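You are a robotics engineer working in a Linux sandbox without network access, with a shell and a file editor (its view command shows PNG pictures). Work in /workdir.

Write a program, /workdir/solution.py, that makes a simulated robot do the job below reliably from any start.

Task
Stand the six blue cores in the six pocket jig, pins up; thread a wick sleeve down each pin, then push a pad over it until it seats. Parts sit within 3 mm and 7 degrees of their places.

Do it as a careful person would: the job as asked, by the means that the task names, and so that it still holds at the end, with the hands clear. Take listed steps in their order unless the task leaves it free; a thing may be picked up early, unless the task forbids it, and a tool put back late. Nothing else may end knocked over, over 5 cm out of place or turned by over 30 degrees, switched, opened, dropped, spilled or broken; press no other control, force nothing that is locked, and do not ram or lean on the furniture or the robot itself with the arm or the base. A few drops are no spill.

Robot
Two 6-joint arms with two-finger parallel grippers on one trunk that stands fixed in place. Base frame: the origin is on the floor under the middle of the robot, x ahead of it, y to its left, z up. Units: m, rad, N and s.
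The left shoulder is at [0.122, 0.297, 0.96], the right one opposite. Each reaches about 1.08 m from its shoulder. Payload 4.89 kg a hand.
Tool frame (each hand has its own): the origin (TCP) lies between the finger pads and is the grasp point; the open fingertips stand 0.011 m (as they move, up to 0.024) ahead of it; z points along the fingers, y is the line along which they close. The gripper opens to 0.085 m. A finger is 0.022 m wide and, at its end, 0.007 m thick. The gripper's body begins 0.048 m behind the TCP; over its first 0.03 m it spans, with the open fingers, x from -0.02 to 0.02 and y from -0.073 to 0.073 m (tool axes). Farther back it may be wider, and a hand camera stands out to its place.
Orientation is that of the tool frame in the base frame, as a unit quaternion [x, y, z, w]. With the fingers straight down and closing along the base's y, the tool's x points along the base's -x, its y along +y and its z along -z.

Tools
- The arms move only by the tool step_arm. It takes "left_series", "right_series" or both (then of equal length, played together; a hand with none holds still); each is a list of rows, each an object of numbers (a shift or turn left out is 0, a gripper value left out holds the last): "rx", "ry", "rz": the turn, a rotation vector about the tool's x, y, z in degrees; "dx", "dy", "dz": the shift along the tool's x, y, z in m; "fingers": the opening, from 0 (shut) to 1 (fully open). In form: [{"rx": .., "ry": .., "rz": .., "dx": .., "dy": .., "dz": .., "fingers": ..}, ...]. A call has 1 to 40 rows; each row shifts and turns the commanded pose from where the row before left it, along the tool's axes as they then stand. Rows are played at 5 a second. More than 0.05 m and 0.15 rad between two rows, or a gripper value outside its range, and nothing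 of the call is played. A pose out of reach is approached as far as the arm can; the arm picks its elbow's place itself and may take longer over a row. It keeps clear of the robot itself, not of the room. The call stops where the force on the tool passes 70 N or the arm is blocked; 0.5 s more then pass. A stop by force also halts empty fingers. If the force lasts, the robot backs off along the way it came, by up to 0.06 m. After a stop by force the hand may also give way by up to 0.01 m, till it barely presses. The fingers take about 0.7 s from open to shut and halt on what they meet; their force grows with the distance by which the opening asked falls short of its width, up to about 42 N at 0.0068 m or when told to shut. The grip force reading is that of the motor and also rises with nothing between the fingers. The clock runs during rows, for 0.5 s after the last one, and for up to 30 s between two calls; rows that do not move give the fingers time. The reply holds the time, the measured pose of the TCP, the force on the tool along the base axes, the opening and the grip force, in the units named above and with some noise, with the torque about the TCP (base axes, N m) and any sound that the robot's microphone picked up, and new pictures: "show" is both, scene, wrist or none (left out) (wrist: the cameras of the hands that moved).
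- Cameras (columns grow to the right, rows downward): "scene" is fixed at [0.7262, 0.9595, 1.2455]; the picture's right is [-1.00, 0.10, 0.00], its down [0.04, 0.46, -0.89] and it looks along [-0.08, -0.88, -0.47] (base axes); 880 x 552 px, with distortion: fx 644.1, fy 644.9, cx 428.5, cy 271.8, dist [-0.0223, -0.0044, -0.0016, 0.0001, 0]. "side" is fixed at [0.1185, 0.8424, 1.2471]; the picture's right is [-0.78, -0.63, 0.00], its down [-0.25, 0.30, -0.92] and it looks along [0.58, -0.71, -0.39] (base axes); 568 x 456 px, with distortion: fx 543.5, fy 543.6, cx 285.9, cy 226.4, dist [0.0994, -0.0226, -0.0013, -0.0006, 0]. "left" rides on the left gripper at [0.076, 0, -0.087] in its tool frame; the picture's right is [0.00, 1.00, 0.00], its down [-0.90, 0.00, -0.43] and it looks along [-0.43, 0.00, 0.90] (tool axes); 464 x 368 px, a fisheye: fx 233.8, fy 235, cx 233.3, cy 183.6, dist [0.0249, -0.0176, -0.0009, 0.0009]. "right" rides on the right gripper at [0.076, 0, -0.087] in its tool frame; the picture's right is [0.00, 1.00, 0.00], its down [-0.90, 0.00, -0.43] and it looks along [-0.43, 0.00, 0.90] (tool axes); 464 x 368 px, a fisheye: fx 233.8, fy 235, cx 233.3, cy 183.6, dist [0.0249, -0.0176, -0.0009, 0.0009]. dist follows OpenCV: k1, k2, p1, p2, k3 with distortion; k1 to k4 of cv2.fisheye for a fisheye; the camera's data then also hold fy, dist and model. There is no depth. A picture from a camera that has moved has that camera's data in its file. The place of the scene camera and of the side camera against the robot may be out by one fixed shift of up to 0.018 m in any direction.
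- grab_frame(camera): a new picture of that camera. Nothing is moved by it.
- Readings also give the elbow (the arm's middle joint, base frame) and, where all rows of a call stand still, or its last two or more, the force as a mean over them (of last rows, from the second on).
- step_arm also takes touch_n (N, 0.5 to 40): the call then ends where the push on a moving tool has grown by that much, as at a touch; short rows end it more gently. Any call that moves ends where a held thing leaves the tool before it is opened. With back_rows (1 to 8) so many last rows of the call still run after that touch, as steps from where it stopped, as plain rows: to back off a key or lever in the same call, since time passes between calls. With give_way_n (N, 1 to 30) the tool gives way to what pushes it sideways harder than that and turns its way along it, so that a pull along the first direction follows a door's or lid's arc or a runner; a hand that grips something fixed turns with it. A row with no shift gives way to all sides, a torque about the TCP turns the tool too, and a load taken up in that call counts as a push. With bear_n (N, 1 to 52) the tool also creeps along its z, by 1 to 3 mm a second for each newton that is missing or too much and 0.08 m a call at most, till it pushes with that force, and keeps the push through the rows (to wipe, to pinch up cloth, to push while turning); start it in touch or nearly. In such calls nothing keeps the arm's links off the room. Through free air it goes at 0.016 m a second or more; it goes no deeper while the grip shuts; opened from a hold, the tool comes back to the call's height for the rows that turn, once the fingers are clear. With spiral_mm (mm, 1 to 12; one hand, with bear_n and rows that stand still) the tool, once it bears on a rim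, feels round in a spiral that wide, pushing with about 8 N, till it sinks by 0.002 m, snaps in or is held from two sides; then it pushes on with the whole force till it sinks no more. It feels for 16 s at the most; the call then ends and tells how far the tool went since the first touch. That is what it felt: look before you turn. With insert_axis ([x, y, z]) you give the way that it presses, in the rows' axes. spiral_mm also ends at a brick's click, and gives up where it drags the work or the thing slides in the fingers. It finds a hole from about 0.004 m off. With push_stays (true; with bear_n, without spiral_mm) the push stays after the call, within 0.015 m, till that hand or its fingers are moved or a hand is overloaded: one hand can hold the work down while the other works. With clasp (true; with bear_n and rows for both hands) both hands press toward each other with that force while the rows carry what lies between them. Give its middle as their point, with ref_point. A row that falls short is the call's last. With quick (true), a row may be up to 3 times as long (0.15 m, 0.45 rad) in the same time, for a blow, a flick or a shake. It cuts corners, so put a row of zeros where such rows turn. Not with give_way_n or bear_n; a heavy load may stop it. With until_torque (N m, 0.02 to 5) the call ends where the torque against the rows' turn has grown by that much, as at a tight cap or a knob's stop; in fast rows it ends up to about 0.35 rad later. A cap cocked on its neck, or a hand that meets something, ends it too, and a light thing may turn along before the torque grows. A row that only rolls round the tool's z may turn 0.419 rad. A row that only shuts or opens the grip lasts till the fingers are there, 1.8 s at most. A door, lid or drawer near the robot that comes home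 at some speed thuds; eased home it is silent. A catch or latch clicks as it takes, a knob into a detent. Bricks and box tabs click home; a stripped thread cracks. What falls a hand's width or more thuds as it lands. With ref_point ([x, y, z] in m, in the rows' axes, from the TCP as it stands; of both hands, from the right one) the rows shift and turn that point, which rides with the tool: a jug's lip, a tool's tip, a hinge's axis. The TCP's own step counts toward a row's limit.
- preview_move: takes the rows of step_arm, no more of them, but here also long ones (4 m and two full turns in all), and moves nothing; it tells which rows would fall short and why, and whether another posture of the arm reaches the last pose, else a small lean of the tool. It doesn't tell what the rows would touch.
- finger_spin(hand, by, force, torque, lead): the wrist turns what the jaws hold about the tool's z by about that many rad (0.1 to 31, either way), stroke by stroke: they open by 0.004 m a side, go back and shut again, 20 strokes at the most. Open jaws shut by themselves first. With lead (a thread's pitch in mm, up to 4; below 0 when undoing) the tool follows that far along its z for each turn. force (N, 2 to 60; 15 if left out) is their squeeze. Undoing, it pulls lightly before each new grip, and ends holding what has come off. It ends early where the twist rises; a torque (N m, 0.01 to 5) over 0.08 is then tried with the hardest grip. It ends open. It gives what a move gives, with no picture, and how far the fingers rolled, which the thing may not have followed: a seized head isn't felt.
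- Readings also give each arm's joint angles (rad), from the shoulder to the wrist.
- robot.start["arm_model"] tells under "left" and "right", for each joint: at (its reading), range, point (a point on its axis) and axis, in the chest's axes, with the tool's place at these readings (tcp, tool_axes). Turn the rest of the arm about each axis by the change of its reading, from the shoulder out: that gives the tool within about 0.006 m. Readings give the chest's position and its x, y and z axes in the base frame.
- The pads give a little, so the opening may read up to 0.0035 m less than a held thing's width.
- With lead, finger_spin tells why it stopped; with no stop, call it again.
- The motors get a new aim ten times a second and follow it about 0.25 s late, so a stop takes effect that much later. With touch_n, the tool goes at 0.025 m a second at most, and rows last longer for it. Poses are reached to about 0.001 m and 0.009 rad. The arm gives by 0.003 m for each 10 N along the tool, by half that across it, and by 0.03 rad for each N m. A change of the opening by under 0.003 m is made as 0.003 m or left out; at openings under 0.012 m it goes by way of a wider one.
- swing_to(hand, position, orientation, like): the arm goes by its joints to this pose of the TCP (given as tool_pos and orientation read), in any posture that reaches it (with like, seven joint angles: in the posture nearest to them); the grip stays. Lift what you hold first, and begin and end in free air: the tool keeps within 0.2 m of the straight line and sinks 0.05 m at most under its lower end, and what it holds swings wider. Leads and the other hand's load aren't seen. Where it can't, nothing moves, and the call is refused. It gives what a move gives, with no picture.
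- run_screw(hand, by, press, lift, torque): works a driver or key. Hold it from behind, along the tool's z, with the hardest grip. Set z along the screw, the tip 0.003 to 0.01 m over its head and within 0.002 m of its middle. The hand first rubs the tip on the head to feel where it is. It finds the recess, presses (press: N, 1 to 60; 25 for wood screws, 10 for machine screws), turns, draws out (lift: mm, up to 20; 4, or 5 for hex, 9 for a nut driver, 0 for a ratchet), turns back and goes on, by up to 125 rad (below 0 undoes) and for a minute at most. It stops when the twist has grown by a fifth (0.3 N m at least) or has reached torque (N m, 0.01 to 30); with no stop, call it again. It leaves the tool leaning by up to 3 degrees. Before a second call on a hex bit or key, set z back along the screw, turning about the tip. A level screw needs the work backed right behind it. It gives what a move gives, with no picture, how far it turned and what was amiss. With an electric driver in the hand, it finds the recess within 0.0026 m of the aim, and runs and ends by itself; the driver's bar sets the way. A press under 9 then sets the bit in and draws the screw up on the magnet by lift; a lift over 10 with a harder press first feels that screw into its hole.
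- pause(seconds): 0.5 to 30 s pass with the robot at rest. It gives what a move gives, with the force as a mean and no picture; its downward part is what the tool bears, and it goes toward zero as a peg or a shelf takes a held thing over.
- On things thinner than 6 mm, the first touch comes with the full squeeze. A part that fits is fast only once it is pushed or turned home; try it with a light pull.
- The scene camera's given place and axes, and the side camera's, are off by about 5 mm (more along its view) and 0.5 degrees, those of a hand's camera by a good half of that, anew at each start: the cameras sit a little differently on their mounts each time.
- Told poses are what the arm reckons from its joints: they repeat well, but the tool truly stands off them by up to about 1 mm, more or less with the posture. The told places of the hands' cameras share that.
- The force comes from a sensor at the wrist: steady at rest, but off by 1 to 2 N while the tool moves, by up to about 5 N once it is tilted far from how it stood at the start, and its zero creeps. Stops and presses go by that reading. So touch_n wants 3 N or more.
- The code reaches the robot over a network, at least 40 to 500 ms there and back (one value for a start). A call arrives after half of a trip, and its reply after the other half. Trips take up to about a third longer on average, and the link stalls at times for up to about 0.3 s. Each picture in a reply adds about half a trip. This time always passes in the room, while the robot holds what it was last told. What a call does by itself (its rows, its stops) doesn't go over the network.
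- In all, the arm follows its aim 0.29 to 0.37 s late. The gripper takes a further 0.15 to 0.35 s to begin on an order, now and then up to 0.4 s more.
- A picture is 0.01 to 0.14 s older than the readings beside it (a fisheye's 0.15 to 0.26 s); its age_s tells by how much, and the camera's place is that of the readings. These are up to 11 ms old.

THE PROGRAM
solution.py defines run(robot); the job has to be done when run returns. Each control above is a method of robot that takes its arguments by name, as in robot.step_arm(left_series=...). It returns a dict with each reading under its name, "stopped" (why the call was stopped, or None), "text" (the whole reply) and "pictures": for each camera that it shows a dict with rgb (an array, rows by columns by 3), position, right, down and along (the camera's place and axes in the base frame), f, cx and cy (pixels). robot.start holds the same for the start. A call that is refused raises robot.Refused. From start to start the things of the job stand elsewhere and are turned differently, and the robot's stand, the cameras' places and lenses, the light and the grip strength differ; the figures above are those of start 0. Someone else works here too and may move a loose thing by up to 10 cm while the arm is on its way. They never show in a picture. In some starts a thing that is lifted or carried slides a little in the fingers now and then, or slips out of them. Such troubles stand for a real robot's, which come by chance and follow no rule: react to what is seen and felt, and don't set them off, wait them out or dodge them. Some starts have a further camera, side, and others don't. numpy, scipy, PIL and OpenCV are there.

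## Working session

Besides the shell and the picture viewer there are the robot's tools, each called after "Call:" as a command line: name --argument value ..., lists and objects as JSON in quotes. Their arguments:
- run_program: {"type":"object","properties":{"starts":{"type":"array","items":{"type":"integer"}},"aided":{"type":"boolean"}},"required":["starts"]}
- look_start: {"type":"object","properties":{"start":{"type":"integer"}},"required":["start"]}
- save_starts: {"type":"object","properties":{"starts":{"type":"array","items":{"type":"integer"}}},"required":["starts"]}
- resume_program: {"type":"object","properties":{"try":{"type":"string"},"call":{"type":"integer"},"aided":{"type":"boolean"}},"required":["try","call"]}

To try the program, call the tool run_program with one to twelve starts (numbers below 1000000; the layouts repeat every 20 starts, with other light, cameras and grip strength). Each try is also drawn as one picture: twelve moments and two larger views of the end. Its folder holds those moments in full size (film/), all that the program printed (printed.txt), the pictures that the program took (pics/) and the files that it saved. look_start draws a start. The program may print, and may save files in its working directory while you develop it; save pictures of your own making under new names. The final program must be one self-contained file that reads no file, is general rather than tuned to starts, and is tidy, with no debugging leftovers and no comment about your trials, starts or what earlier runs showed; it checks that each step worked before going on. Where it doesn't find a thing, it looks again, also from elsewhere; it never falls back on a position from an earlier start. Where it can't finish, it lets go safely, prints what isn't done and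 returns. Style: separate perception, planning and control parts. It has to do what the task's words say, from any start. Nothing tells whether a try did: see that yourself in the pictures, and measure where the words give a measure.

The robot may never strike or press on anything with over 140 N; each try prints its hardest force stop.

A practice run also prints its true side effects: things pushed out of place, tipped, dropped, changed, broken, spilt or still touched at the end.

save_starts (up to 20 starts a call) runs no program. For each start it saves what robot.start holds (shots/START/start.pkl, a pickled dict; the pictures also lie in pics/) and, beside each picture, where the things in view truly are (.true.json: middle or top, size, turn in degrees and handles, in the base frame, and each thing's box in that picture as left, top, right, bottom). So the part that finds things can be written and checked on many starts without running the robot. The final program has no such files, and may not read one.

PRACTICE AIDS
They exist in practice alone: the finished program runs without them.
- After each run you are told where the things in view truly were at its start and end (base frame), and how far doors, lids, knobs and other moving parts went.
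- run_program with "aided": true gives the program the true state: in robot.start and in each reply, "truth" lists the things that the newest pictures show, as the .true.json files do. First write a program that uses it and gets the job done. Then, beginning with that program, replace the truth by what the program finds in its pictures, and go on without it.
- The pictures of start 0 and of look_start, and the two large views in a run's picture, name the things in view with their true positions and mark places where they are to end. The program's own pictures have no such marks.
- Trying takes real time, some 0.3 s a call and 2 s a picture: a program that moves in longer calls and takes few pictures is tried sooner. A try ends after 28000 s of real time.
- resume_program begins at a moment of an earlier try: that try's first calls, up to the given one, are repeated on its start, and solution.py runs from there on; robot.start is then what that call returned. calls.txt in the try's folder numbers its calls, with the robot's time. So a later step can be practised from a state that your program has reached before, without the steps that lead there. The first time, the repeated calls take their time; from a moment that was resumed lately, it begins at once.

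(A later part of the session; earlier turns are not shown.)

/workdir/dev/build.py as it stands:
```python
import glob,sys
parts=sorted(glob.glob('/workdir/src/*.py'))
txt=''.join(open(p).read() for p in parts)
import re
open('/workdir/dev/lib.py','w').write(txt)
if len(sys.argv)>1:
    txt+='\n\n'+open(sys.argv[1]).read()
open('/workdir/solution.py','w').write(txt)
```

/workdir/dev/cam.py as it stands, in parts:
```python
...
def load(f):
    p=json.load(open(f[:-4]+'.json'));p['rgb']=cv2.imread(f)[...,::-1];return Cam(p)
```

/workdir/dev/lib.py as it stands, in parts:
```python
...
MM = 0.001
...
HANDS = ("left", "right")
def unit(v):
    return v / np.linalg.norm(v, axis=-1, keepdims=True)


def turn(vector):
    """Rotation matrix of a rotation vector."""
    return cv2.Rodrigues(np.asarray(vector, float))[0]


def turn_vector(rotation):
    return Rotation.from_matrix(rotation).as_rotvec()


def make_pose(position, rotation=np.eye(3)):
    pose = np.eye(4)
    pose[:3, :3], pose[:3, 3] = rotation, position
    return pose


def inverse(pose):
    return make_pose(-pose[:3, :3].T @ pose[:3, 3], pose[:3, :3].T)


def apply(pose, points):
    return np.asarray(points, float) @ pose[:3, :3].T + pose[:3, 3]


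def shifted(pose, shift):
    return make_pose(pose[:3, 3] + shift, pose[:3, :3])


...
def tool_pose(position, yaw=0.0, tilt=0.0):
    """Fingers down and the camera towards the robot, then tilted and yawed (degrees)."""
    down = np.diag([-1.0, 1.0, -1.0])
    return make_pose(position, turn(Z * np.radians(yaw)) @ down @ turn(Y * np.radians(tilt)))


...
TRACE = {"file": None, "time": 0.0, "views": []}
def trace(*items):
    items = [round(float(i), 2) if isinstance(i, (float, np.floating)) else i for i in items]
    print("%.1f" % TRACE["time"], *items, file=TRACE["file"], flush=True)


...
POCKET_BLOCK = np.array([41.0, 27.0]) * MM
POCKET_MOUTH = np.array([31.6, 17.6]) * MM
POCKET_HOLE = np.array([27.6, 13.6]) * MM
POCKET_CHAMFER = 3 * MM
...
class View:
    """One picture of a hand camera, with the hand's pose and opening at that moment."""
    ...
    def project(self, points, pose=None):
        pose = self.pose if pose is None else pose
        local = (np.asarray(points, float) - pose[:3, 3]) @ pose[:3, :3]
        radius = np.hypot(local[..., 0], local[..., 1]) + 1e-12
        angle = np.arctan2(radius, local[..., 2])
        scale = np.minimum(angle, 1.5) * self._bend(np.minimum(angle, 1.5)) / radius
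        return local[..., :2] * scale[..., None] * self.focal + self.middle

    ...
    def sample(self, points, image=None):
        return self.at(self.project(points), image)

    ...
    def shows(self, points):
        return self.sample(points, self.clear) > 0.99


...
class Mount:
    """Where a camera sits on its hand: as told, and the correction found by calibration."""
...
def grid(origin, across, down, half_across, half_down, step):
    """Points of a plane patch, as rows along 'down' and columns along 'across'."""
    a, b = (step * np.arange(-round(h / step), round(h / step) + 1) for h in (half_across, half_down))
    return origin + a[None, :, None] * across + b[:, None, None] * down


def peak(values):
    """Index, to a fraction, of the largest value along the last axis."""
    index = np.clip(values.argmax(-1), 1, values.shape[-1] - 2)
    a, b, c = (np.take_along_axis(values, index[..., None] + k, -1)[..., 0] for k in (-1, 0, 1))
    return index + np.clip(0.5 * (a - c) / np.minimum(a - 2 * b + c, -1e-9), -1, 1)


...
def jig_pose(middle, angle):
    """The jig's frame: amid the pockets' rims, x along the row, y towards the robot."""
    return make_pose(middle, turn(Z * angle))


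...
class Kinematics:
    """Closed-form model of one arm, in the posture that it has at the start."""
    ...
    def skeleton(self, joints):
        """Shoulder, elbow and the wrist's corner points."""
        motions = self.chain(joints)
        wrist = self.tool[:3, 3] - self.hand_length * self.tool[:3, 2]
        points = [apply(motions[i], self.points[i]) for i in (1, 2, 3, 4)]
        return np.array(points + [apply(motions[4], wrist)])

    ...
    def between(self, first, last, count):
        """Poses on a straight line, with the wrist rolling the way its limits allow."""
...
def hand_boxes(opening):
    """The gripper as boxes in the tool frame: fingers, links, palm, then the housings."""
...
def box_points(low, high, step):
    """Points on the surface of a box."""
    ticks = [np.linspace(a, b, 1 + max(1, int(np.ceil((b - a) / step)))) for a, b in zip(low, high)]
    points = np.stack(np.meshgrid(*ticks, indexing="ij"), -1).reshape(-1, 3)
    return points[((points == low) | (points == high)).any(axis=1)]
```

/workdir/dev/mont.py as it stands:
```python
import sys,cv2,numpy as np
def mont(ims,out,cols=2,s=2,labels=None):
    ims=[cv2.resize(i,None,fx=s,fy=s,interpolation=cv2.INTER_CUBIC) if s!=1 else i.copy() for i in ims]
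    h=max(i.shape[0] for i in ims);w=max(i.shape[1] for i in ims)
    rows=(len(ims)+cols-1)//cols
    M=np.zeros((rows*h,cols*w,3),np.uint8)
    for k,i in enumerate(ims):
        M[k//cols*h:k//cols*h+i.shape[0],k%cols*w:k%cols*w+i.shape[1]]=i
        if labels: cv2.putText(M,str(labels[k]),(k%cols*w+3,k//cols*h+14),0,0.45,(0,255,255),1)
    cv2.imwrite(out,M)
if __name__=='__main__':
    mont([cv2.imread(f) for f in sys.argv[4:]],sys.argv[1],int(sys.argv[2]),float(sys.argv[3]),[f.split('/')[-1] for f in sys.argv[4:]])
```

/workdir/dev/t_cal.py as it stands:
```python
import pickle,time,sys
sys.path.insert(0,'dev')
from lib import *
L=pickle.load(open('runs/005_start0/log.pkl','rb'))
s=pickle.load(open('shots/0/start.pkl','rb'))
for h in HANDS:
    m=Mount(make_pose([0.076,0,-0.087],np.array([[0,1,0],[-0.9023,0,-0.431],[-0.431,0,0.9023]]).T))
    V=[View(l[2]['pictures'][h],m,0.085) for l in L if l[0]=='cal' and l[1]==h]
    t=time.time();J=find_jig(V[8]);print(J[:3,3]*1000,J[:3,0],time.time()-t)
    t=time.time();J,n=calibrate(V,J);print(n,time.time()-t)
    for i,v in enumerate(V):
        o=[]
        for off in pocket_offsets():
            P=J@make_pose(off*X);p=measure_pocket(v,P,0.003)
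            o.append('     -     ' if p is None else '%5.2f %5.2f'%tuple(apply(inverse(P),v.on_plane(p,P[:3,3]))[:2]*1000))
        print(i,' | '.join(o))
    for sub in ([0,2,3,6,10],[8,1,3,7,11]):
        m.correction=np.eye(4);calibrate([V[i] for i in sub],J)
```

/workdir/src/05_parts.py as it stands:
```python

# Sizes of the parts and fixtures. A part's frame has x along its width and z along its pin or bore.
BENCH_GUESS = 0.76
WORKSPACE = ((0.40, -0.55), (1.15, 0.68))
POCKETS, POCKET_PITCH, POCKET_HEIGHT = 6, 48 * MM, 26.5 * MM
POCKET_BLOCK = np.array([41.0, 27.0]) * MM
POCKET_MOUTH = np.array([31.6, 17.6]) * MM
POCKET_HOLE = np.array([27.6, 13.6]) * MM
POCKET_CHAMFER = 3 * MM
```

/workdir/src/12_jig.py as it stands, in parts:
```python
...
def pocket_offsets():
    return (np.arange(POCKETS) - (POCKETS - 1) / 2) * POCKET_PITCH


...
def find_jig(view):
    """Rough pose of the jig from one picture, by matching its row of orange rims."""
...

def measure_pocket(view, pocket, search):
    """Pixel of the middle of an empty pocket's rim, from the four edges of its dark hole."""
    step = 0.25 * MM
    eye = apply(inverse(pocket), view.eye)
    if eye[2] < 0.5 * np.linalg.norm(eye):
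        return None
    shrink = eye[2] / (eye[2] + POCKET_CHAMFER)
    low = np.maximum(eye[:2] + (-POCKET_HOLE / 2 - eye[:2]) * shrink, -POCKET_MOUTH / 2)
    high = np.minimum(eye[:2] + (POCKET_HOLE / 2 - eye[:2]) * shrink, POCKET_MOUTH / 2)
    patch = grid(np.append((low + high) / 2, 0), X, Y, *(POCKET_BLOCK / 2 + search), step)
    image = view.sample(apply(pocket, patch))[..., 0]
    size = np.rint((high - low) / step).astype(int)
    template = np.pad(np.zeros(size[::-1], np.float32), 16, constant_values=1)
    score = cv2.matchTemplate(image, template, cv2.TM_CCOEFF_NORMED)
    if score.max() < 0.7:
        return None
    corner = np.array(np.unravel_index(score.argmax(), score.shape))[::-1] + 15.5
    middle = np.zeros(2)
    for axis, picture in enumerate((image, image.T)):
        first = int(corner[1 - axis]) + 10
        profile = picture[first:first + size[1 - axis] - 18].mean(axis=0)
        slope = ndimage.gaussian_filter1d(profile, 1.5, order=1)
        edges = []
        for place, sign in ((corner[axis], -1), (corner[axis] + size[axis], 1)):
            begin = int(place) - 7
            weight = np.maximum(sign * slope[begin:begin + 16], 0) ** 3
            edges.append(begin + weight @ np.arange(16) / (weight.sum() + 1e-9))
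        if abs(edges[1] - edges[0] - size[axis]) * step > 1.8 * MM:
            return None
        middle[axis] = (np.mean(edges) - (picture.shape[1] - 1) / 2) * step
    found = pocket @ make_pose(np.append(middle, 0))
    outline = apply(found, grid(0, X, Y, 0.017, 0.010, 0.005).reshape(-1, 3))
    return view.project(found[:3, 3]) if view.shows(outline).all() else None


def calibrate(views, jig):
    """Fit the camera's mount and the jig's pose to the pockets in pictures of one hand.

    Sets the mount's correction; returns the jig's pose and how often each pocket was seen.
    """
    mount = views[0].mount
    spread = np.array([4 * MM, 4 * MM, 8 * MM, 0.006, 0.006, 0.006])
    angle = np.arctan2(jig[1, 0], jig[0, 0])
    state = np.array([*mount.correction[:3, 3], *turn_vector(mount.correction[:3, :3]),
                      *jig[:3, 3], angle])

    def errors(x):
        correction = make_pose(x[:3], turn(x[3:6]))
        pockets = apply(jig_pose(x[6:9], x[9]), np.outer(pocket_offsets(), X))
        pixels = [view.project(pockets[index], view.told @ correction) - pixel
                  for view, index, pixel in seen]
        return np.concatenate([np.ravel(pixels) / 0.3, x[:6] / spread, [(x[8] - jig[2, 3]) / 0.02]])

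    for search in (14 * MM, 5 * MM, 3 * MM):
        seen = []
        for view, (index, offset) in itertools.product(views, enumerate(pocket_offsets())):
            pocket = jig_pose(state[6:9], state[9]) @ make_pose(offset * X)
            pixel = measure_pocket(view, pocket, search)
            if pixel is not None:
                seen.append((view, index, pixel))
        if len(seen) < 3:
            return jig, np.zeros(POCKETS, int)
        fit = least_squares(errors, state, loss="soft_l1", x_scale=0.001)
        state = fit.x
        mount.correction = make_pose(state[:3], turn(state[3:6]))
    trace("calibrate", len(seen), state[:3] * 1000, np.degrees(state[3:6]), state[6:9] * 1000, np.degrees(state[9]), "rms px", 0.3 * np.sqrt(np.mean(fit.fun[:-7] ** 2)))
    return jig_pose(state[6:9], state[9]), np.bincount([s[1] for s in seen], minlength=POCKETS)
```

```bash
cd /workdir; python3 - <<'E'
s=open('src/12_jig.py').read()
a=s.index('def measure_pocket');b=s.index('def calibrate')
s=s[:a]+'''def measure_pocket(view, pocket, search):
    """Pixel of the middle of an empty pocket's rim, from the four outer edges of that rim."""
    step, reach = 0.25 * MM, 8
    eye = apply(inverse(pocket), view.eye)
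    if eye[2] < 0.42 * np.linalg.norm(eye):
        return None
    patch = grid(0, X, Y, *(POCKET_BLOCK / 2 + search + 3 * MM), step)
    image = view.sample(apply(pocket, patch))
    local = grid(0, X, Y, *POCKET_BLOCK / 2, step)[..., :2]
    lower = eye[:2] + (local - eye[:2]) * (1 + POCKET_CHAMFER / eye[2])
    hole = (np.abs(local) < POCKET_MOUTH / 2).all(-1) & (np.abs(lower) < POCKET_HOLE / 2).all(-1)
    inner = np.ascontiguousarray(image[12:-12, 12:-12, 0])
    score = cv2.matchTemplate(inner, np.float32(~hole), cv2.TM_CCOEFF_NORMED)
    if score.max() < 0.7:
        return None
    corner = np.array(np.unravel_index(score.argmax(), score.shape))[::-1] + 12
    size = np.array(hole.shape[::-1]) - 1
    middle = np.zeros(2)
    for axis, picture in enumerate((image, image.transpose(1, 0, 2))):
        first = corner[1 - axis]
        profile = picture[first + 16:first + size[1 - axis] - 16].mean(axis=0)
        slope = np.linalg.norm(ndimage.gaussian_filter1d(profile, 1.5, axis=0, order=1), axis=1)
        edges = [place - reach + peak(slope[place - reach:place + reach + 1])
                 for place in (corner[axis], corner[axis] + size[axis])]
        if abs(edges[1] - edges[0] - size[axis]) * step > 1.2 * MM:
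            return None
        middle[axis] = (np.mean(edges) - (picture.shape[1] - 1) / 2) * step
    found = pocket @ make_pose(np.append(middle, 0))
    outline = apply(found, grid(0, X, Y, 0.018, 0.012, 0.006).reshape(-1, 3))
    return view.project(found[:3, 3]) if view.shows(outline).all() else None


'''+s[b:]
open('src/12_jig.py','w').write(s)
E
python3 dev/build.py;python3 dev/t_cal.py
```

```text
[839.5 159.5 786.5] [0. 1. 0.] 1.4941563606262207
[0 0 0 0 0 0] 0.6200191974639893
0      -      |      -      |      -      |      -      |      -      |      -     
1      -      |      -      |      -      |      -      |      -      |      -     
2      -      |      -      |      -      |      -      |      -      |      -     
3      -      |      -      |      -      |      -      |      -      |      -     
4      -      |      -      |      -      |      -      |      -      |      -     
5      -      |      -      |      -      |      -      |      -      |      -     
6      -      |      -      |      -      |      -      |      -      |      -     
7      -      |      -      |      -      |      -      |      -      |      -     
8      -      |      -      |      -      |      -      |      -      |      -     
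9      -      |      -      |      -      |      -      |      -      |      -     
10      -      |      -      |      -      |      -      |      -      |      -     
11      -      |      -      |      -      |      -      |      -      |      -     
12      -      |      -      |      -      |      -      |      -      |      -     
[839.5 158.  786.5] [0. 1. 0.] 1.5127921104431152
0.0 calibrate 9 [-1.4  -0.8  -6.11] [-0.03  0.08  0.07] [840.51 159.29 785.74] 89.82 rms px 0.14
[1 5 2 1 0 0] 1.5689499378204346
0      -      | -0.33  0.01 |      -      |      -      |      -      |      -     
1      -      |      -      |      -      |      -      |      -      |      -     
2      -      |      -      |      -      |      -      |      -      |      -     
3      -      |      -      |      -      |      -      |      -      |      -     
4      -      |      -      |      -      |      -      |      -      |      -     
5      -      |      -      |      -      |      -      |      -      |      -     
6  0.00  0.02 |  0.11  0.12 |      -      |      -      |      -      |      -     
7      -      |      -      |      -      |      -      |      -      |      -     
8      -      |      -      |      -      |      -      |      -      |      -     
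9      -      |      -      |      -      |      -      |      -      |      -     
10      -      |  0.07 -0.13 | -0.08 -0.07 |  0.09  0.01 |      -      |      -     
11      -      |  0.30  0.05 | -0.09  0.04 |      -      |      -      |      -     
12      -      |      -      |      -      |      -      |      -      |      -     
0.0 calibrate 7 [-1.36 -0.92 -5.87] [-0.04  0.08  0.03] [840.39 159.31 785.7 ] 89.86 rms px 0.13
0.0 calibrate 3 [-0.56 -1.28 -6.62] [ 0.03 -0.01  0.  ] [841.53 159.65 784.45] 89.79 rms px 0.01
```

```bash
cd /workdir; sed -i 's/^        if abs(edges\[1\] - edges\[0\] - size\[axis\]) \* step > 1.2 \* MM:/        TRACE.setdefault("w%d"%axis,[]).append((edges[1]-edges[0])*step*1000)\n        if abs(edges[1] - edges[0] - size[axis]) * step > 2.2 * MM:/' src/12_jig.py; python3 dev/build.py; echo 'print(np.percentile(TRACE["w0"],[10,25,50,75,90]),np.percentile(TRACE["w1"],[10,25,50,75,90]))' >> dev/t_cal.py; python3 dev/t_cal.py
```

```text
[839.5 159.5 786.5] [0. 1. 0.] 1.3943955898284912
0.0 calibrate 16 [0.78 1.69 6.77] [ 0.01 -0.19 -0.11] [840.53 159.18 788.74] 89.8 rms px 0.42
[1 2 4 6 2 1] 1.5603432655334473
0      -      |      -      | -0.76 -0.35 |  0.17 -0.35 |      -      |      -     
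1      -      |      -      |      -      |      -      |      -      |      -     
2      -      |      -      | -0.02  0.22 |      -      |      -      |  0.13  0.03
3      -      |      -      |  0.04  1.69 |      -      |      -      |      -     
4      -      |      -      |      -      |      -      |      -      |      -     
5  0.58 -0.17 |  0.12 -0.25 |      -      |  0.23 -0.45 |      -      |      -     
6      -      | -0.33  0.21 |  0.94  0.14 | -0.39  0.02 |      -      |      -     
7      -      |      -      |      -      |      -      |      -      |      -     
8      -      |      -      |      -      |      -      |      -      |      -     
9      -      |      -      |      -      |      -      |      -      |      -     
10      -      |      -      |      -      | -0.06 -0.07 |  0.33 -0.05 |      -     
11      -      |      -      |      -      |      -      |      -      |      -     
12      -      |      -      |      -      | -0.38  0.05 |      -      |      -     
0.0 calibrate 10 [0.54 1.71 7.8 ] [ 0.11 -0.15  0.1 ] [840.37 158.92 787.94] 89.51 rms px 0.46
[839.5 158.  786.5] [0. 1. 0.] 1.3348586559295654
0.0 calibrate 13 [-1.42 -1.04 -5.82] [-0.08  0.11 -0.02] [840.33 159.42 785.59] 89.93 rms px 0.33
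[2 6 3 2 0 0] 1.5531961917877197
0      -      | -0.33 -0.03 |      -      |      -      |      -      |      -     
1      -      |      -      |      -      |      -      |      -      |      -     
2      -      |      -      |      -      |      -      |      -      |      -     
3  0.11 -0.52 | -0.16 -0.33 | -0.11  0.21 |      -      |      -      |      -     
4      -      |      -      |      -      |      -      |      -      |      -     
5      -      |      -      |      -      |      -      |      -      |      -     
6  0.02  0.06 |  0.09  0.13 |      -      |      -      |      -      |      -     
7      -      |      -      |      -      |      -      |      -      |      -     
8      -      |      -      |      -      |      -      |      -      |      -     
9      -      |      -      |      -      |      -      |      -      |      -     
10      -      |  0.06 -0.13 | -0.13 -0.06 | -0.03  0.02 |      -      |      -     
11      -      |  0.28  0.06 | -0.15  0.05 |  0.98  0.03 |      -      |      -     
12      -      | -0.20  0.27 |      -      |      -      |      -      |      -     
0.0 calibrate 9 [-1.46 -0.91 -6.21] [-0.07  0.08  0.1 ] [840.46 159.26 785.87] 89.86 rms px 0.13
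0.0 calibrate 5 [-1.15 -1.35 -5.93] [-0.01  0.06  0.1 ] [840.78 159.44 784.79] 89.94 rms px 0.1
[40.29 40.83 41.32 42.09 42.77] [27.69 28.03 29.08 29.8  30.21]
```

```bash
cd /workdir; cat > dev/plot.py <<'E'
import cv2,numpy as np
def plot(curves,x,w=600,h=260,ymax=260,ymin=0,tick=1.0,label=''):
    im=np.full((h,w,3),255,np.uint8)
    px=lambda v:((np.asarray(v)-x[0])/(x[-1]-x[0])*(w-1))
    for t in np.arange(np.ceil(x[0]/tick),x[-1]/tick):
        c=int(px(t*tick));im[:,c]=(120,120,120) if t%5==0 else (225,225,225)
        if t%5==0: cv2.putText(im,'%g'%(t*tick),(c+2,h-4),0,0.4,(0,0,0))
    for y,col in curves:
        p=np.c_[px(x),h-1-(np.asarray(y)-ymin)/(ymax-ymin)*h]
        cv2.polylines(im,[np.int32(p*16)],False,col,1,cv2.LINE_AA,4)
    cv2.putText(im,label,(3,12),0,0.4,(0,0,0))
    return im
E
python3 - <<'E'
import pickle,time,sys
sys.path.insert(0,'dev')
from lib import *;from plot import plot;from mont import mont
L=pickle.load(open('runs/005_start0/log.pkl','rb'))
m=Mount(make_pose([0.076,0,-0.087],np.array([[0,1,0],[-0.9023,0,-0.431],[-0.431,0,0.9023]]).T))
m.correction=make_pose(np.array([0.66,1.55,8.09])*MM,turn(np.radians([0.12,-0.18,-0.09])))
V=[View(l[2]['pictures']['left'],m,0.085) for l in L if l[0]=='cal' and l[1]=='left']
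P=jig_pose([0.8405,0.1592+0.024,0.7875],np.radians(89.85))
ims=[]
for i in (1,3,6,11):
    im=V[i].sample(apply(P,grid(0,X,Y,0.026,0.026,0.00025)));x=np.arange(-104,105)*.25
    for pr in (im[104-20:104+20].mean(0),im[:,104-40:104+40].mean(1)):
        ims.append(plot([(pr[:,0],(0,0,255)),(pr[:,1],(0,180,0)),(pr[:,2],(255,0,0))],x,700,220,label=str(np.round(apply(inverse(P),V[i].eye),3))))
mont(ims,'pics/a.png',2,1)
E
```

```text
(no output)
```

View /workdir/pics/a.png

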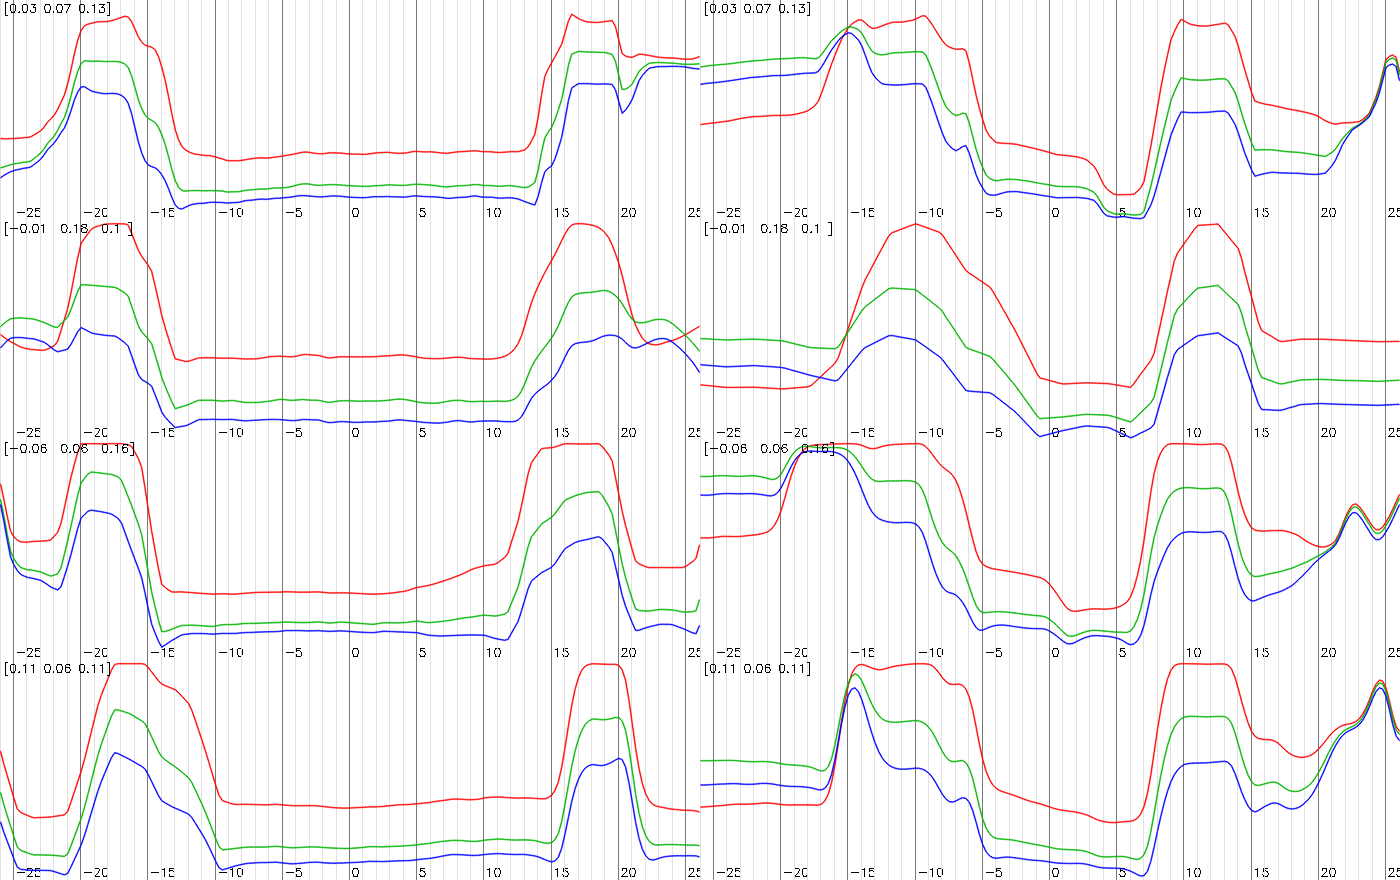

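```bash
cd /workdir; python3 - <<'E'
s=open('src/12_jig.py').read()
a=s.index('def measure_pocket');b=s.index('def calibrate')
s=s[:a]+'''def fit_steps(places, profile, edges, blur, shifts):
    """The shift at which blurred steps at these edges explain a colour profile best."""
    errors = []
    for shift in shifts:
        steps = np.tanh((places[:, None] - shift - np.asarray(edges)) / blur)
        model = np.column_stack([steps, np.ones(len(places))])
        errors.append(np.sum((model @ np.linalg.lstsq(model, profile, rcond=0.02)[0] - profile) ** 2))
    return np.interp(peak(-np.array(errors)), np.arange(len(shifts)), shifts)


def measure_pocket(view, pocket, search):
    """Pixel of the middle of an empty pocket's rim, from the edges across the rim and hole."""
    step = 0.25 * MM
    eye = apply(inverse(pocket), view.eye)
    if eye[2] < 0.42 * np.linalg.norm(eye):
        return None
    seen_at = lambda edge, axis, depth: eye[axis] + (edge - eye[axis]) * eye[2] / (eye[2] + depth)
    local = grid(0, X, Y, *(POCKET_BLOCK / 2 - MM), step)[..., :2]
    lower = eye[:2] + (local - eye[:2]) * (1 + POCKET_CHAMFER / eye[2])
    hole = (np.abs(local) < POCKET_MOUTH / 2).all(-1) & (np.abs(lower) < POCKET_HOLE / 2).all(-1)
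    patch = grid(0, X, Y, *(POCKET_BLOCK / 2 - MM + search), step)
    score = cv2.matchTemplate(view.sample(apply(pocket, patch), view.rgb[..., 0].copy()),
                              np.float32(~hole), cv2.TM_CCOEFF_NORMED)
    if score.max() < 0.7:
        return None
    middle = np.unravel_index(score.argmax(), score.shape) - (np.array(score.shape) - 1) / 2
    pocket = pocket @ make_pose([middle[1] * step, middle[0] * step, 0])
    offset = np.zeros(3)
    for axis, (along, across) in enumerate(((X, Y), (Y, X))):
        near = 1.0 if eye[axis] > 0 else -1.0
        block, mouth, hole = (near * size[axis] / 2 for size in (POCKET_BLOCK, POCKET_MOUTH, POCKET_HOLE))
        edges = [-mouth, seen_at(-hole, axis, POCKET_CHAMFER), mouth, block]
        edges += [edge for edge in (seen_at(hole, axis, POCKET_CHAMFER), seen_at(-hole, axis, POCKET_DEPTH))
                  if edge * near < abs(mouth) - 0.6 * MM]
        outside = 2 * MM if abs(eye[axis]) - abs(block) > 0.15 * eye[2] else -1.5 * MM
        places = near * np.arange(1.5 * MM - abs(block), abs(block) + outside, step)
        band = seen_at(0.0, 1 - axis, POCKET_CHAMFER / 2) + np.linspace(-1, 1, 9) * POCKET_HOLE[1 - axis] / 5
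        points = apply(pocket, places[:, None, None] * along + band[:, None] * across)
        if not view.shows(points).all():
            return None
        pixel = np.linalg.norm(np.diff(view.project(apply(pocket, [0 * X, along * MM])), axis=0))
        offset[axis] = fit_steps(places, view.sample(points).mean(axis=1), edges, 1.1 * MM / pixel,
                                 np.linspace(-1.2, 1.2, 13) * MM)
    return view.project(apply(pocket, offset))


'''+s[b:]
open('src/12_jig.py','w').write(s)
s=open('src/05_parts.py').read()
s=s.replace('[41.0, 27.0]','[41.5, 28.0]').replace('[31.6, 17.6]','[32.0, 18.0]').replace('[27.6, 13.6]','[28.0, 14.0]').replace('POCKET_CHAMFER = 3 * MM','POCKET_CHAMFER, POCKET_DEPTH = 2.5 * MM, 21 * MM')
open('src/05_parts.py','w').write(s)
E
sed -i '$d' dev/t_cal.py; python3 dev/build.py;python3 dev/t_cal.py
```

```text
[839.5 159.5 786.5] [0. 1. 0.] 1.225451946258545
0.0 calibrate 36 [0.74 1.72 8.33] [ 0.2  -0.12 -0.35] [840.78 159.46 787.33] 90.04 rms px 0.35
[ 3  5 10 10  6  2] 1.5343656539916992
0      -      |      -      |  0.46 -0.50 | -0.03 -0.55 |      -      |      -     
1  0.46  0.29 |  0.07  0.26 |      -      | -0.07  0.19 |  0.04  0.31 |      -     
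2      -      |      -      |  0.00  0.81 |      -      |      -      |  0.28  0.67
3 -0.04 -0.01 |      -      | -0.03 -0.08 | -0.14  0.32 |      -      |      -     
4      -      |      -      |      -      |      -      |      -      |      -     
5  0.25 -0.47 |  0.11 -0.42 |  0.19 -0.36 |  0.33 -0.42 |  0.33 -0.53 |      -     
6      -      | -0.16  0.17 | -0.09  0.16 | -0.02  0.11 |      -      |      -     
7      -      |  0.02  0.02 |  0.01 -0.06 | -0.17 -0.12 | -0.12 -0.19 |      -     
8      -      |      -      |  0.40  0.42 | -0.60  0.51 |      -      |      -     
9      -      | -0.20 -0.50 | -0.27 -0.60 |      -      |  0.14 -0.64 |  0.41 -0.83
10      -      |      -      |      -      | -0.02  0.08 | -0.10  0.05 |      -     
11      -      |      -      |  1.05  0.55 |  0.33  0.31 | -0.08  0.08 |      -     
12      -      |      -      |  0.06  0.06 | -0.24 -0.00 |      -      |      -     
0.0 calibrate 12 [0.81 2.   7.86] [ 0.2  -0.24  0.06] [840.65 158.96 787.71] 89.63 rms px 0.25
0.0 calibrate 16 [0.56 2.4  7.49] [ 0.17 -0.05 -0.18] [840.91 159.38 787.95] 89.88 rms px 0.16
[839.5 158.  786.5] [0. 1. 0.] 1.203355073928833
0.0 calibrate 37 [-0.65 -1.19 -6.72] [-0.18 -0.12  0.2 ] [841.15 159.19 786.36] 89.63 rms px 0.25
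[ 6 12  9  5  1  4] 1.5042078495025635
0      -      | -0.56  0.28 |      -      |      -      |      -      | -0.60  0.64
1      -      |  0.16 -0.49 | -0.18 -0.42 |      -      |      -      |  0.72 -0.39
2      -      | -0.17 -0.46 | -0.22 -0.40 |      -      |      -      | -0.35 -0.30
3  0.03  0.12 | -0.30  0.26 | -0.12  0.53 |      -      |      -      |      -     
4      -      |      -      |      -      |      -      |      -      |      -     
5  0.02 -0.07 | -0.26 -0.10 | -0.27 -0.17 | -0.09 -0.17 |      -      |      -     
6  0.07  0.33 |  0.08  0.39 |      -      |      -      |      -      |      -     
7  0.22  0.14 | -0.27  0.10 |  0.21  0.05 |  0.41  0.13 |      -      |      -     
8 -0.09  0.37 |  0.13  0.30 | -0.37  0.36 |      -      |      -      | -0.03  0.31
9  0.27 -0.40 |  0.24 -0.24 |  0.18 -0.10 |  0.40 -0.01 |  0.12  0.06 |      -     
10      -      |  0.09 -0.15 | -0.01  0.05 |  0.00  0.08 |      -      |      -     
11      -      | -0.04 -0.14 |  0.14  0.01 | -0.06  0.14 |      -      |      -     
12      -      | -0.19 -0.32 |      -      |      -      |      -      |      -     
0.0 calibrate 13 [-0.97 -1.05 -6.21] [-0.05 -0.04  0.33] [841.29 159.07 785.78] 89.45 rms px 0.24
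0.0 calibrate 17 [-0.6  -1.88 -6.28] [-0.28 -0.13  0.24] [841.06 159.17 785.93] 89.58 rms px 0.21
```

```bash
cd /workdir; python3 - <<'E'
s=open('src/12_jig.py').read()
a=s.index('def calibrate')
s=s[:a]+'''def calibrate(views, jig):
    """Fit the camera's mount and the jig's pose to the pockets in pictures of one hand.

    Each picture may be off by a small shift of its own, as the arm is. Sets the mount's
    correction; returns the jig's pose and the pockets seen, as (picture, pocket) numbers.
    """
    mount = views[0].mount
    spread = np.array([3 * MM, 3 * MM, 8 * MM, 0.004, 0.004, 0.004] + [0.35 * MM] * (3 * len(views)))
    state = np.array([*jig[:3, 3], np.arctan2(jig[1, 0], jig[0, 0]), *np.zeros(len(spread))])

    def errors(x):
        correction = make_pose(x[4:7], turn(x[7:10]))
        pockets = apply(jig_pose(x[:3], x[3]), np.outer(pocket_offsets(), X))
        pixels = [view.project(pockets + shift, view.told @ correction)
                  for view, shift in zip(views, x[10:].reshape(-1, 3))]
        misses = [pixels[number][index] - pixel for (number, index), pixel in seen.items()]
        return np.concatenate([np.ravel(misses) / 0.2, x[4:] / spread, [(x[2] - jig[2, 3]) / 0.02]])

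    for search in (14 * MM, 4 * MM):
        seen = {}
        for (number, view), (index, offset) in itertools.product(enumerate(views), enumerate(pocket_offsets())):
            pixel = measure_pocket(view, jig_pose(state[:3], state[3]) @ make_pose(offset * X), search)
            if pixel is not None:
                seen[number, index] = pixel
        if len(seen) < 3:
            return jig, []
        fit = least_squares(errors, state, loss="soft_l1", f_scale=1.5, x_scale=0.001)
        state = fit.x
        mount.correction = make_pose(state[4:7], turn(state[7:10]))
    trace("calibrate", len(seen), state[4:7] * 1000, np.degrees(state[7:10]), state[:3] * 1000, np.degrees(state[3]), "rms px", 0.2 * np.sqrt(np.mean(fit.fun[:2 * len(seen)] ** 2)), "shift", np.abs(state[10:]).max() * 1000)
    return jig_pose(state[:3], state[3]), list(seen)

'''
open('src/12_jig.py','w').write(s)
E
cat > src/32_world.py <<'E'

@dataclass
class Box:
    """An obstacle: its middle's pose and its half sizes."""
    pose: np.ndarray
    half: np.ndarray

    @staticmethod
    def spanning(frame, low, high):
        low, high = np.array(low, float), np.array(high, float)
        return Box(frame @ make_pose((low + high) / 2), (high - low) / 2)

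    def distance(self, points):
        beyond = np.abs((points - self.pose[:3, 3]) @ self.pose[:3, :3]) - self.half
        outside = np.maximum(beyond, 0)
        return np.sqrt(np.einsum("...i,...i", outside, outside)) + np.minimum(beyond.max(axis=-1), 0)


def hand_cloud(opening):
    """Points on the gripper in the tool frame, and the room that each has to keep."""
    boxes = hand_boxes(opening)
    steps = [0.004, 0.004, 0.007, 0.009, 0.012] * 2 + [0.012, 0.016, 0.010, 0.010]
    margins = [0.0, 0.0, 0.002, 0.003, 0.004] * 2 + [0.002, 0.007, 0.005, 0.005]
    clouds = [box_points(low, high, step) for (low, high), step in zip(boxes, steps)]
    return np.vstack(clouds), np.repeat(margins, [len(cloud) for cloud in clouds])


class Body:
    """One arm with its gripper at an opening, and points of what it carries."""

    def __init__(self, kinematics, opening, load=None):
        self.kinematics = kinematics
        self.points, self.margins = hand_cloud(opening)
        if load is not None:
            self.points = np.vstack([self.points, load])
            self.margins = np.append(self.margins, np.zeros(len(load)))

    def clearance(self, pose, obstacles, enough=0.03):
        """The least room left at this pose, up to 'enough'; -1 where the pose is out of reach."""
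        joints = self.kinematics.reach(pose)
        if joints is None:
            return -1.0
        _, elbow, *wrist = self.kinematics.skeleton(joints)
        links = np.vstack([np.linspace(elbow, wrist[0], 7)[:-1], wrist,
                           np.add(wrist[:-1], wrist[1:]) / 2])
        radii = np.array([0.06] * 6 + [0.066] * 3 + [0.055] * 2)
        points = apply(pose, self.points)
        middle = apply(pose, [0.0, 0.0, -0.09])
        room = enough
        for box in obstacles:
            distances = box.distance(np.vstack([links, middle]))
            room = min(room, (distances[:-1] - radii).min())
            if distances[-1] < 0.18 + room:
                room = min(room, (box.distance(points) - self.margins).min())
        return room

    def passes(self, poses, obstacles, room):
        return all(self.clearance(pose, obstacles, room) >= room for pose in poses)


def pose_gap(first, last):
    """Distance and angle between two poses."""
    angle = np.linalg.norm(turn_vector(first[:3, :3].T @ last[:3, :3]))
    return np.linalg.norm(last[:3, 3] - first[:3, 3]), angle


def straight(first, last, step, turn_step=0.14):
    """Poses from the first (left out) to the last by the shortest shift and turn."""
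    distance, angle = pose_gap(first, last)
    count = max(1, int(np.ceil(max(distance / step, angle / turn_step))))
    swing = turn_vector(first[:3, :3].T @ last[:3, :3])
    return [make_pose(first[:3, 3] + share * (last - first)[:3, 3], first[:3, :3] @ turn(share * swing))
            for share in np.arange(1, count + 1) / count]


def sweep(kinematics, first, last):
    """Poses, one a row, that take the tool across free air; None if they are out of reach."""
    count = 4
    while count < 80:
        poses = kinematics.between(first, last, count)
        if poses is None:
            return None
        gaps = np.array([pose_gap(a, b) for a, b in zip([first] + poses, poses)])
        excess = (gaps / [0.042, 0.138]).max()
        if excess <= 1:
            return poses
        count = max(count + 1, int(np.ceil(count * excess)))
    return None


def plan_path(body, start, goal, obstacles):
    """The lowest clear way from start to goal: up, across and down. None if there is none."""
    room = np.clip(min(body.clearance(pose, obstacles) for pose in (start, goal)) - MM, -0.02, 0.012)
    rooms = (0.012, room) if room < 0.012 else (room,)
    floor = max(start[2, 3], goal[2, 3])
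    inward = lambda pose: unit((body.kinematics.points[0] - pose[:3, 3]) * [1, 1, 0])
    ways = [(None, 0.0)] + sorted(itertools.product((0.0, 0.02, 0.04, 0.07, 0.1, 0.15, 0.2), (0.0, 0.06, 0.14)),
                                  key=lambda way: way[0] + way[1])
    for across_room, (rise, pull) in itertools.product(rooms, ways):
        first, last = (pose if rise is None else shifted(pose, (floor + rise - pose[2, 3]) * Z + pull * inward(pose))
                       for pose in (start, goal))
        across = sweep(body.kinematics, first, last)
        if across is None or not body.passes(across, obstacles, across_room):
            continue
        halves = [make_pose((a + b)[:3, 3] / 2, a[:3, :3]) for a, b in zip([first] + across, across)]
        ends = straight(start, first, 0.015) + straight(last, goal, 0.015)
        if body.passes(ends + halves, obstacles, room):
            up, down = (straight(a, b, 0.03) if pose_gap(a, b)[0] > MM else [] for a, b in ((start, first), (last, goal)))
            return up + ([first] if up else []) + across + ([last] if down else []) + down
    return None


def look_poses(mount, target, distances, angles):
    """Tool poses that show the target in the clear upper half of the hand camera's picture."""
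    line = unit(mount.nominal[:3, 2] - 0.08 * mount.nominal[:3, 1])
    for distance, (yaw, tilt) in itertools.product(distances, angles):
        pose = tool_pose(0, yaw, tilt)
        yield shifted(pose, target - apply(pose, mount.nominal[:3, 3] + distance * line))

E
cat > src/50_arm.py <<'E'

# ======================================================================================
# Control
# ======================================================================================

class Trouble(Exception):
    """A step did not go as planned."""


class Link:
    """The robot and its latest readings."""

    def __init__(self, robot):
        self.robot, self.readings = robot, dict(robot.start)

    def call(self, name, **arguments):
        try:
            reply = getattr(self.robot, name)(**arguments)
        except self.robot.Refused as refusal:
            raise Trouble(f"the robot refused {name}: {refusal}") from refusal
        self.readings.update(reply)
        TRACE["time"] = self.readings["time"]
        if reply["stopped"] or any(w in reply["text"] for w in ("sound", "thud", "click", "reach", "clear of")):
            trace("  reply:", reply["stopped"], [l for l in reply["text"].split("\n") if not any(l.startswith(k) for k in list(reply) + ["left joints", "right joints"])])
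        return reply


class Arm:
    """One arm: its readings, its camera and its motions."""

    FULL_OPENING = 0.085
    ROWS_A_CALL = 40

    def __init__(self, link, name):
        self.link, self.name = link, name
        self.kinematics = Kinematics(link.readings, name)
        told = View(link.readings["pictures"][name], Mount(np.eye(4)), self.opening).told
        self.mount = Mount(inverse(self.pose) @ told)

    def reading(self, key):
        return self.link.readings[f"{self.name}_{key}"]

    @property
    def pose(self):
        return make_pose(self.reading("tool_pos"), Rotation.from_quat(self.reading("orientation")).as_matrix())

    @property
    def opening(self):
        return max(0.0, self.reading("width"))

    @property
    def force(self):
        return np.array(self.reading("ft_force"))

    def play(self, poses, opening=None, still=0, look=False, **options):
        """Run through the poses, one a row. Returns why the robot stopped early, or None."""
        rows = []
        for before, after in zip([self.pose] + poses, poses):
            step = inverse(before) @ after
            values = [*step[:3, 3], *np.degrees(turn_vector(step[:3, :3]))]
            rows.append(dict(zip(("dx", "dy", "dz", "rx", "ry", "rz"), map(float, values))))
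        rows += [{} for _ in range(still)]
        if opening is not None:
            rows[0]["fingers"] = float(np.clip(opening / self.FULL_OPENING, 0, 1))
        for first in range(0, len(rows), self.ROWS_A_CALL):
            if look and first + self.ROWS_A_CALL >= len(rows):
                options["show"] = "wrist"
            series = {f"{self.name}_series": rows[first:first + self.ROWS_A_CALL]}
            stopped = self.link.call("step_arm", **series, **options)["stopped"]
            if stopped:
                return stopped
        return None

    def follow(self, poses, **options):
        """Run through the poses and make sure that the last one is reached."""
        stopped = self.play(poses, **options)
        if stopped:
            raise Trouble(f"the {self.name} arm stopped: {stopped}")
        if poses:
            distance, angle = pose_gap(self.pose, poses[-1])
            if distance > 6 * MM or angle > 0.04:
                raise Trouble(f"the {self.name} arm fell short by {distance / MM:.0f} mm")

    def slide(self, goal, step=0.02, **options):
        self.follow(straight(self.pose, goal, step), **options)

    def grip(self, opening):
        self.play([], opening=opening, still=1)
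        return self.opening

    def view(self):
        """The picture that came with the latest reply."""
        view = View(self.link.readings["pictures"][self.name], self.mount, self.opening)
        TRACE["views"].append((TRACE["time"], self.name, TRACE.get("tag"), self.link.readings["pictures"][self.name], self.opening, self.link.readings.get("truth")))
        return view

    def look(self, poses=()):
        """Go through the poses, come to rest and take a picture."""
        self.follow(list(poses), still=2 if poses else 1, look=True)
        return self.view()

E
cat > dev/exp_survey.py <<'E'
import pickle,time,sys
def run(robot):
    TRACE['file']=open('trace.txt','w')
    link=Link(robot);arms={h:Arm(link,h) for h in HANDS}
    obst=[Box.spanning(np.eye(4),(0.4,-1,0),(1.5,1,0.86))]
    def go(arm,cands,tag):
        body=Body(arm.kinematics,arm.opening)
        for p in cands:
            if body.clearance(p,obst)>0.005:
                path=plan_path(body,arm.pose,p,obst)
                if path:
                    TRACE['tag']=tag;trace(tag,p[:3,3],len(path));return arm.look(path)
        trace('no pose',tag)
    out={}
    try:
        L,R=arms['left'],arms['right']
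        go(R,[tool_pose([0.55,-0.33,1.05],0,-10)],'first')
        v=go(L,[tool_pose([0.66,0.22,1.02],0,-20)],'first')
        J=find_jig(v);trace('jig',J[:3,3],J[:3,0])
        j=J[:3,3]
        obst[:]=[Box.spanning(np.eye(4),(j[0]-0.25,-1,0),(1.5,1,0.79)),Box.spanning(J,(-0.8,-0.5,-0.1),(-0.15,0.04,0.09)),Box.spanning(J,(-0.8,-0.6,-0.1),(0.6,-0.17,0.2))]
        for arm,c,park in((L,j,[0.52,0.5,1.08]),(R,j-0.06*Y,[0.52,-0.4,1.08])):
            V=[]
            if arm is L: go(arm,look_poses(arm.mount,j+[0.0,0.28,-0.02],(0.27,0.31,0.35),[(0,10),(0,0),(0,-10)]),'tray')
            else: go(arm,look_poses(arm.mount,j+[-0.08,-0.33,-0.02],(0.3,0.33,0.36),[(0,10),(0,0),(0,-10)]),'pads')
            for ang in ([(0,10),(0,0),(0,-10)],[(70,0),(70,-10),(55,-10)],[(0,-32)],[(-70,0),(-70,-10),(-55,-10),(-40,-15)]):
                v=go(arm,look_poses(arm.mount,c,(0.18,0.2,0.23,0.26,0.3),ang),'cal')
                if v: V.append(v)
            Jh,seen=calibrate(V,J);trace(seen)
            out[arm.name]=(arm.mount.nominal,arm.mount.correction,Jh)
            go(arm,[tool_pose(park)],'park')
    finally:
        pickle.dump(dict(views=TRACE['views'],cal=out),open('log.pkl','wb'))
E
python3 dev/build.py dev/exp_survey.py
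```

```text
(no output)
```

Call:
run_program --starts '[6]' --aided true

```text
start 6: the program ran to its end; ended at 48 s after 14 calls; force stops 0; side effects: none; picture: runs/007_start6/film.png
truly, at the start (base frame, m): blue core middle [0.871, 0.412, 0.773], turned 90.0 degrees; blue core middle [0.867, 0.357, 0.773], turned 86.0 degrees; blue core middle [0.863, 0.301, 0.773], turned 79.0 degrees; blue core middle [0.966, 0.405, 0.773], turned -96.0 degrees; blue core middle [0.962, 0.35, 0.773], turned -101.0 degrees; blue core middle [0.957, 0.294, 0.773], turned -92.0 degrees; bored pad middle [0.834, 0.076, 0.769], turned -136.0 degrees; bored pad middle [0.716, 0.112, 0.769], turned -93.0 degrees; bored pad middle [0.87, -0.345, 0.769], turned -131.0 degrees; bored pad middle [0.704, -0.092, 0.769], turned 159.0 degrees; bored pad middle [0.766, -0.11, 0.769], turned 118.0 degrees; bored pad middle [0.77, -0.366, 0.769], turned 94.0 degrees; wick holder middle [0.775, 0.06, 0.766], turned -90.0 degrees
truly, at the end (base frame, m): blue core middle [0.871, 0.412, 0.773], turned 90.0 degrees; blue core middle [0.867, 0.357, 0.773], turned 86.0 degrees; blue core middle [0.863, 0.301, 0.773], turned 79.0 degrees; blue core middle [0.966, 0.405, 0.773], turned -96.0 degrees; blue core middle [0.962, 0.35, 0.773], turned -101.0 degrees; blue core middle [0.957, 0.294, 0.773], turned -92.0 degrees; bored pad middle [0.834, 0.076, 0.769], turned -136.0 degrees; bored pad middle [0.716, 0.112, 0.769], turned -93.0 degrees; bored pad middle [0.87, -0.345, 0.769], turned -131.0 degrees; bored pad middle [0.704, -0.092, 0.769], turned 159.0 degrees; bored pad middle [0.766, -0.11, 0.769], turned 118.0 degrees; bored pad middle [0.77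, -0.366, 0.769], turned 94.0 degrees
```

```bash
cd /workdir; cat runs/007_start6/trace.txt; P=runs/007_start6/pics; python3 dev/mont.py pics/a.png 4 1 $(ls $P/*.png | grep -v 000_)
```

```text
0.0 first [ 0.55 -0.33  1.05] 6
2.4 first [0.66 0.22 1.02] 7
5.1 jig [0.88 0.06 0.79] [0. 1. 0.]
5.1 tray [0.89 0.34 0.93] 7
9.1 cal [0.88 0.06 0.87] 7
11.9 cal [0.89 0.07 0.87] 9
15.0 cal [0.85 0.06 0.86] 10
18.3 cal [0.88 0.06 0.87] 10
21.6 calibrate 22 [ 2.04 -1.89  1.84] [-0.18 -0.07 -0.26] [889.61  60.37 784.72] 90.2 rms px 0.3 shift 0.29
21.6 [(0, 0), (0, 1), (0, 2), (0, 3), (0, 4), (0, 5), (1, 1), (1, 2), (1, 3), (1, 4), (1, 5), (2, 0), (2, 1), (2, 2), (2, 3), (2, 4), (2, 5), (3, 0), (3, 1), (3, 2), (3, 3), (3, 4)]
21.6 park [0.52 0.5  1.08] 15
26.5 pads [ 0.81 -0.27  0.96] 7
29.2 cal [0.88 0.   0.87] 15
33.6 cal [ 0.88 -0.    0.87] 9
36.8 cal [0.85 0.   0.86] 10
40.1 cal [0.88 0.01 0.87] 6
42.6 calibrate 22 [-0.45 -1.64 -0.27] [0.07 0.03 0.05] [889.57  59.79 785.51] 90.01 rms px 0.09 shift 0.24
42.6 [(0, 0), (0, 1), (0, 2), (0, 3), (0, 4), (0, 5), (1, 0), (1, 1), (1, 2), (1, 3), (1, 4), (2, 0), (2, 1), (2, 2), (2, 3), (2, 4), (2, 5), (3, 0), (3, 1), (3, 2), (3, 3), (3, 4)]
42.6 park [ 0.52 -0.4   1.08] 14
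```

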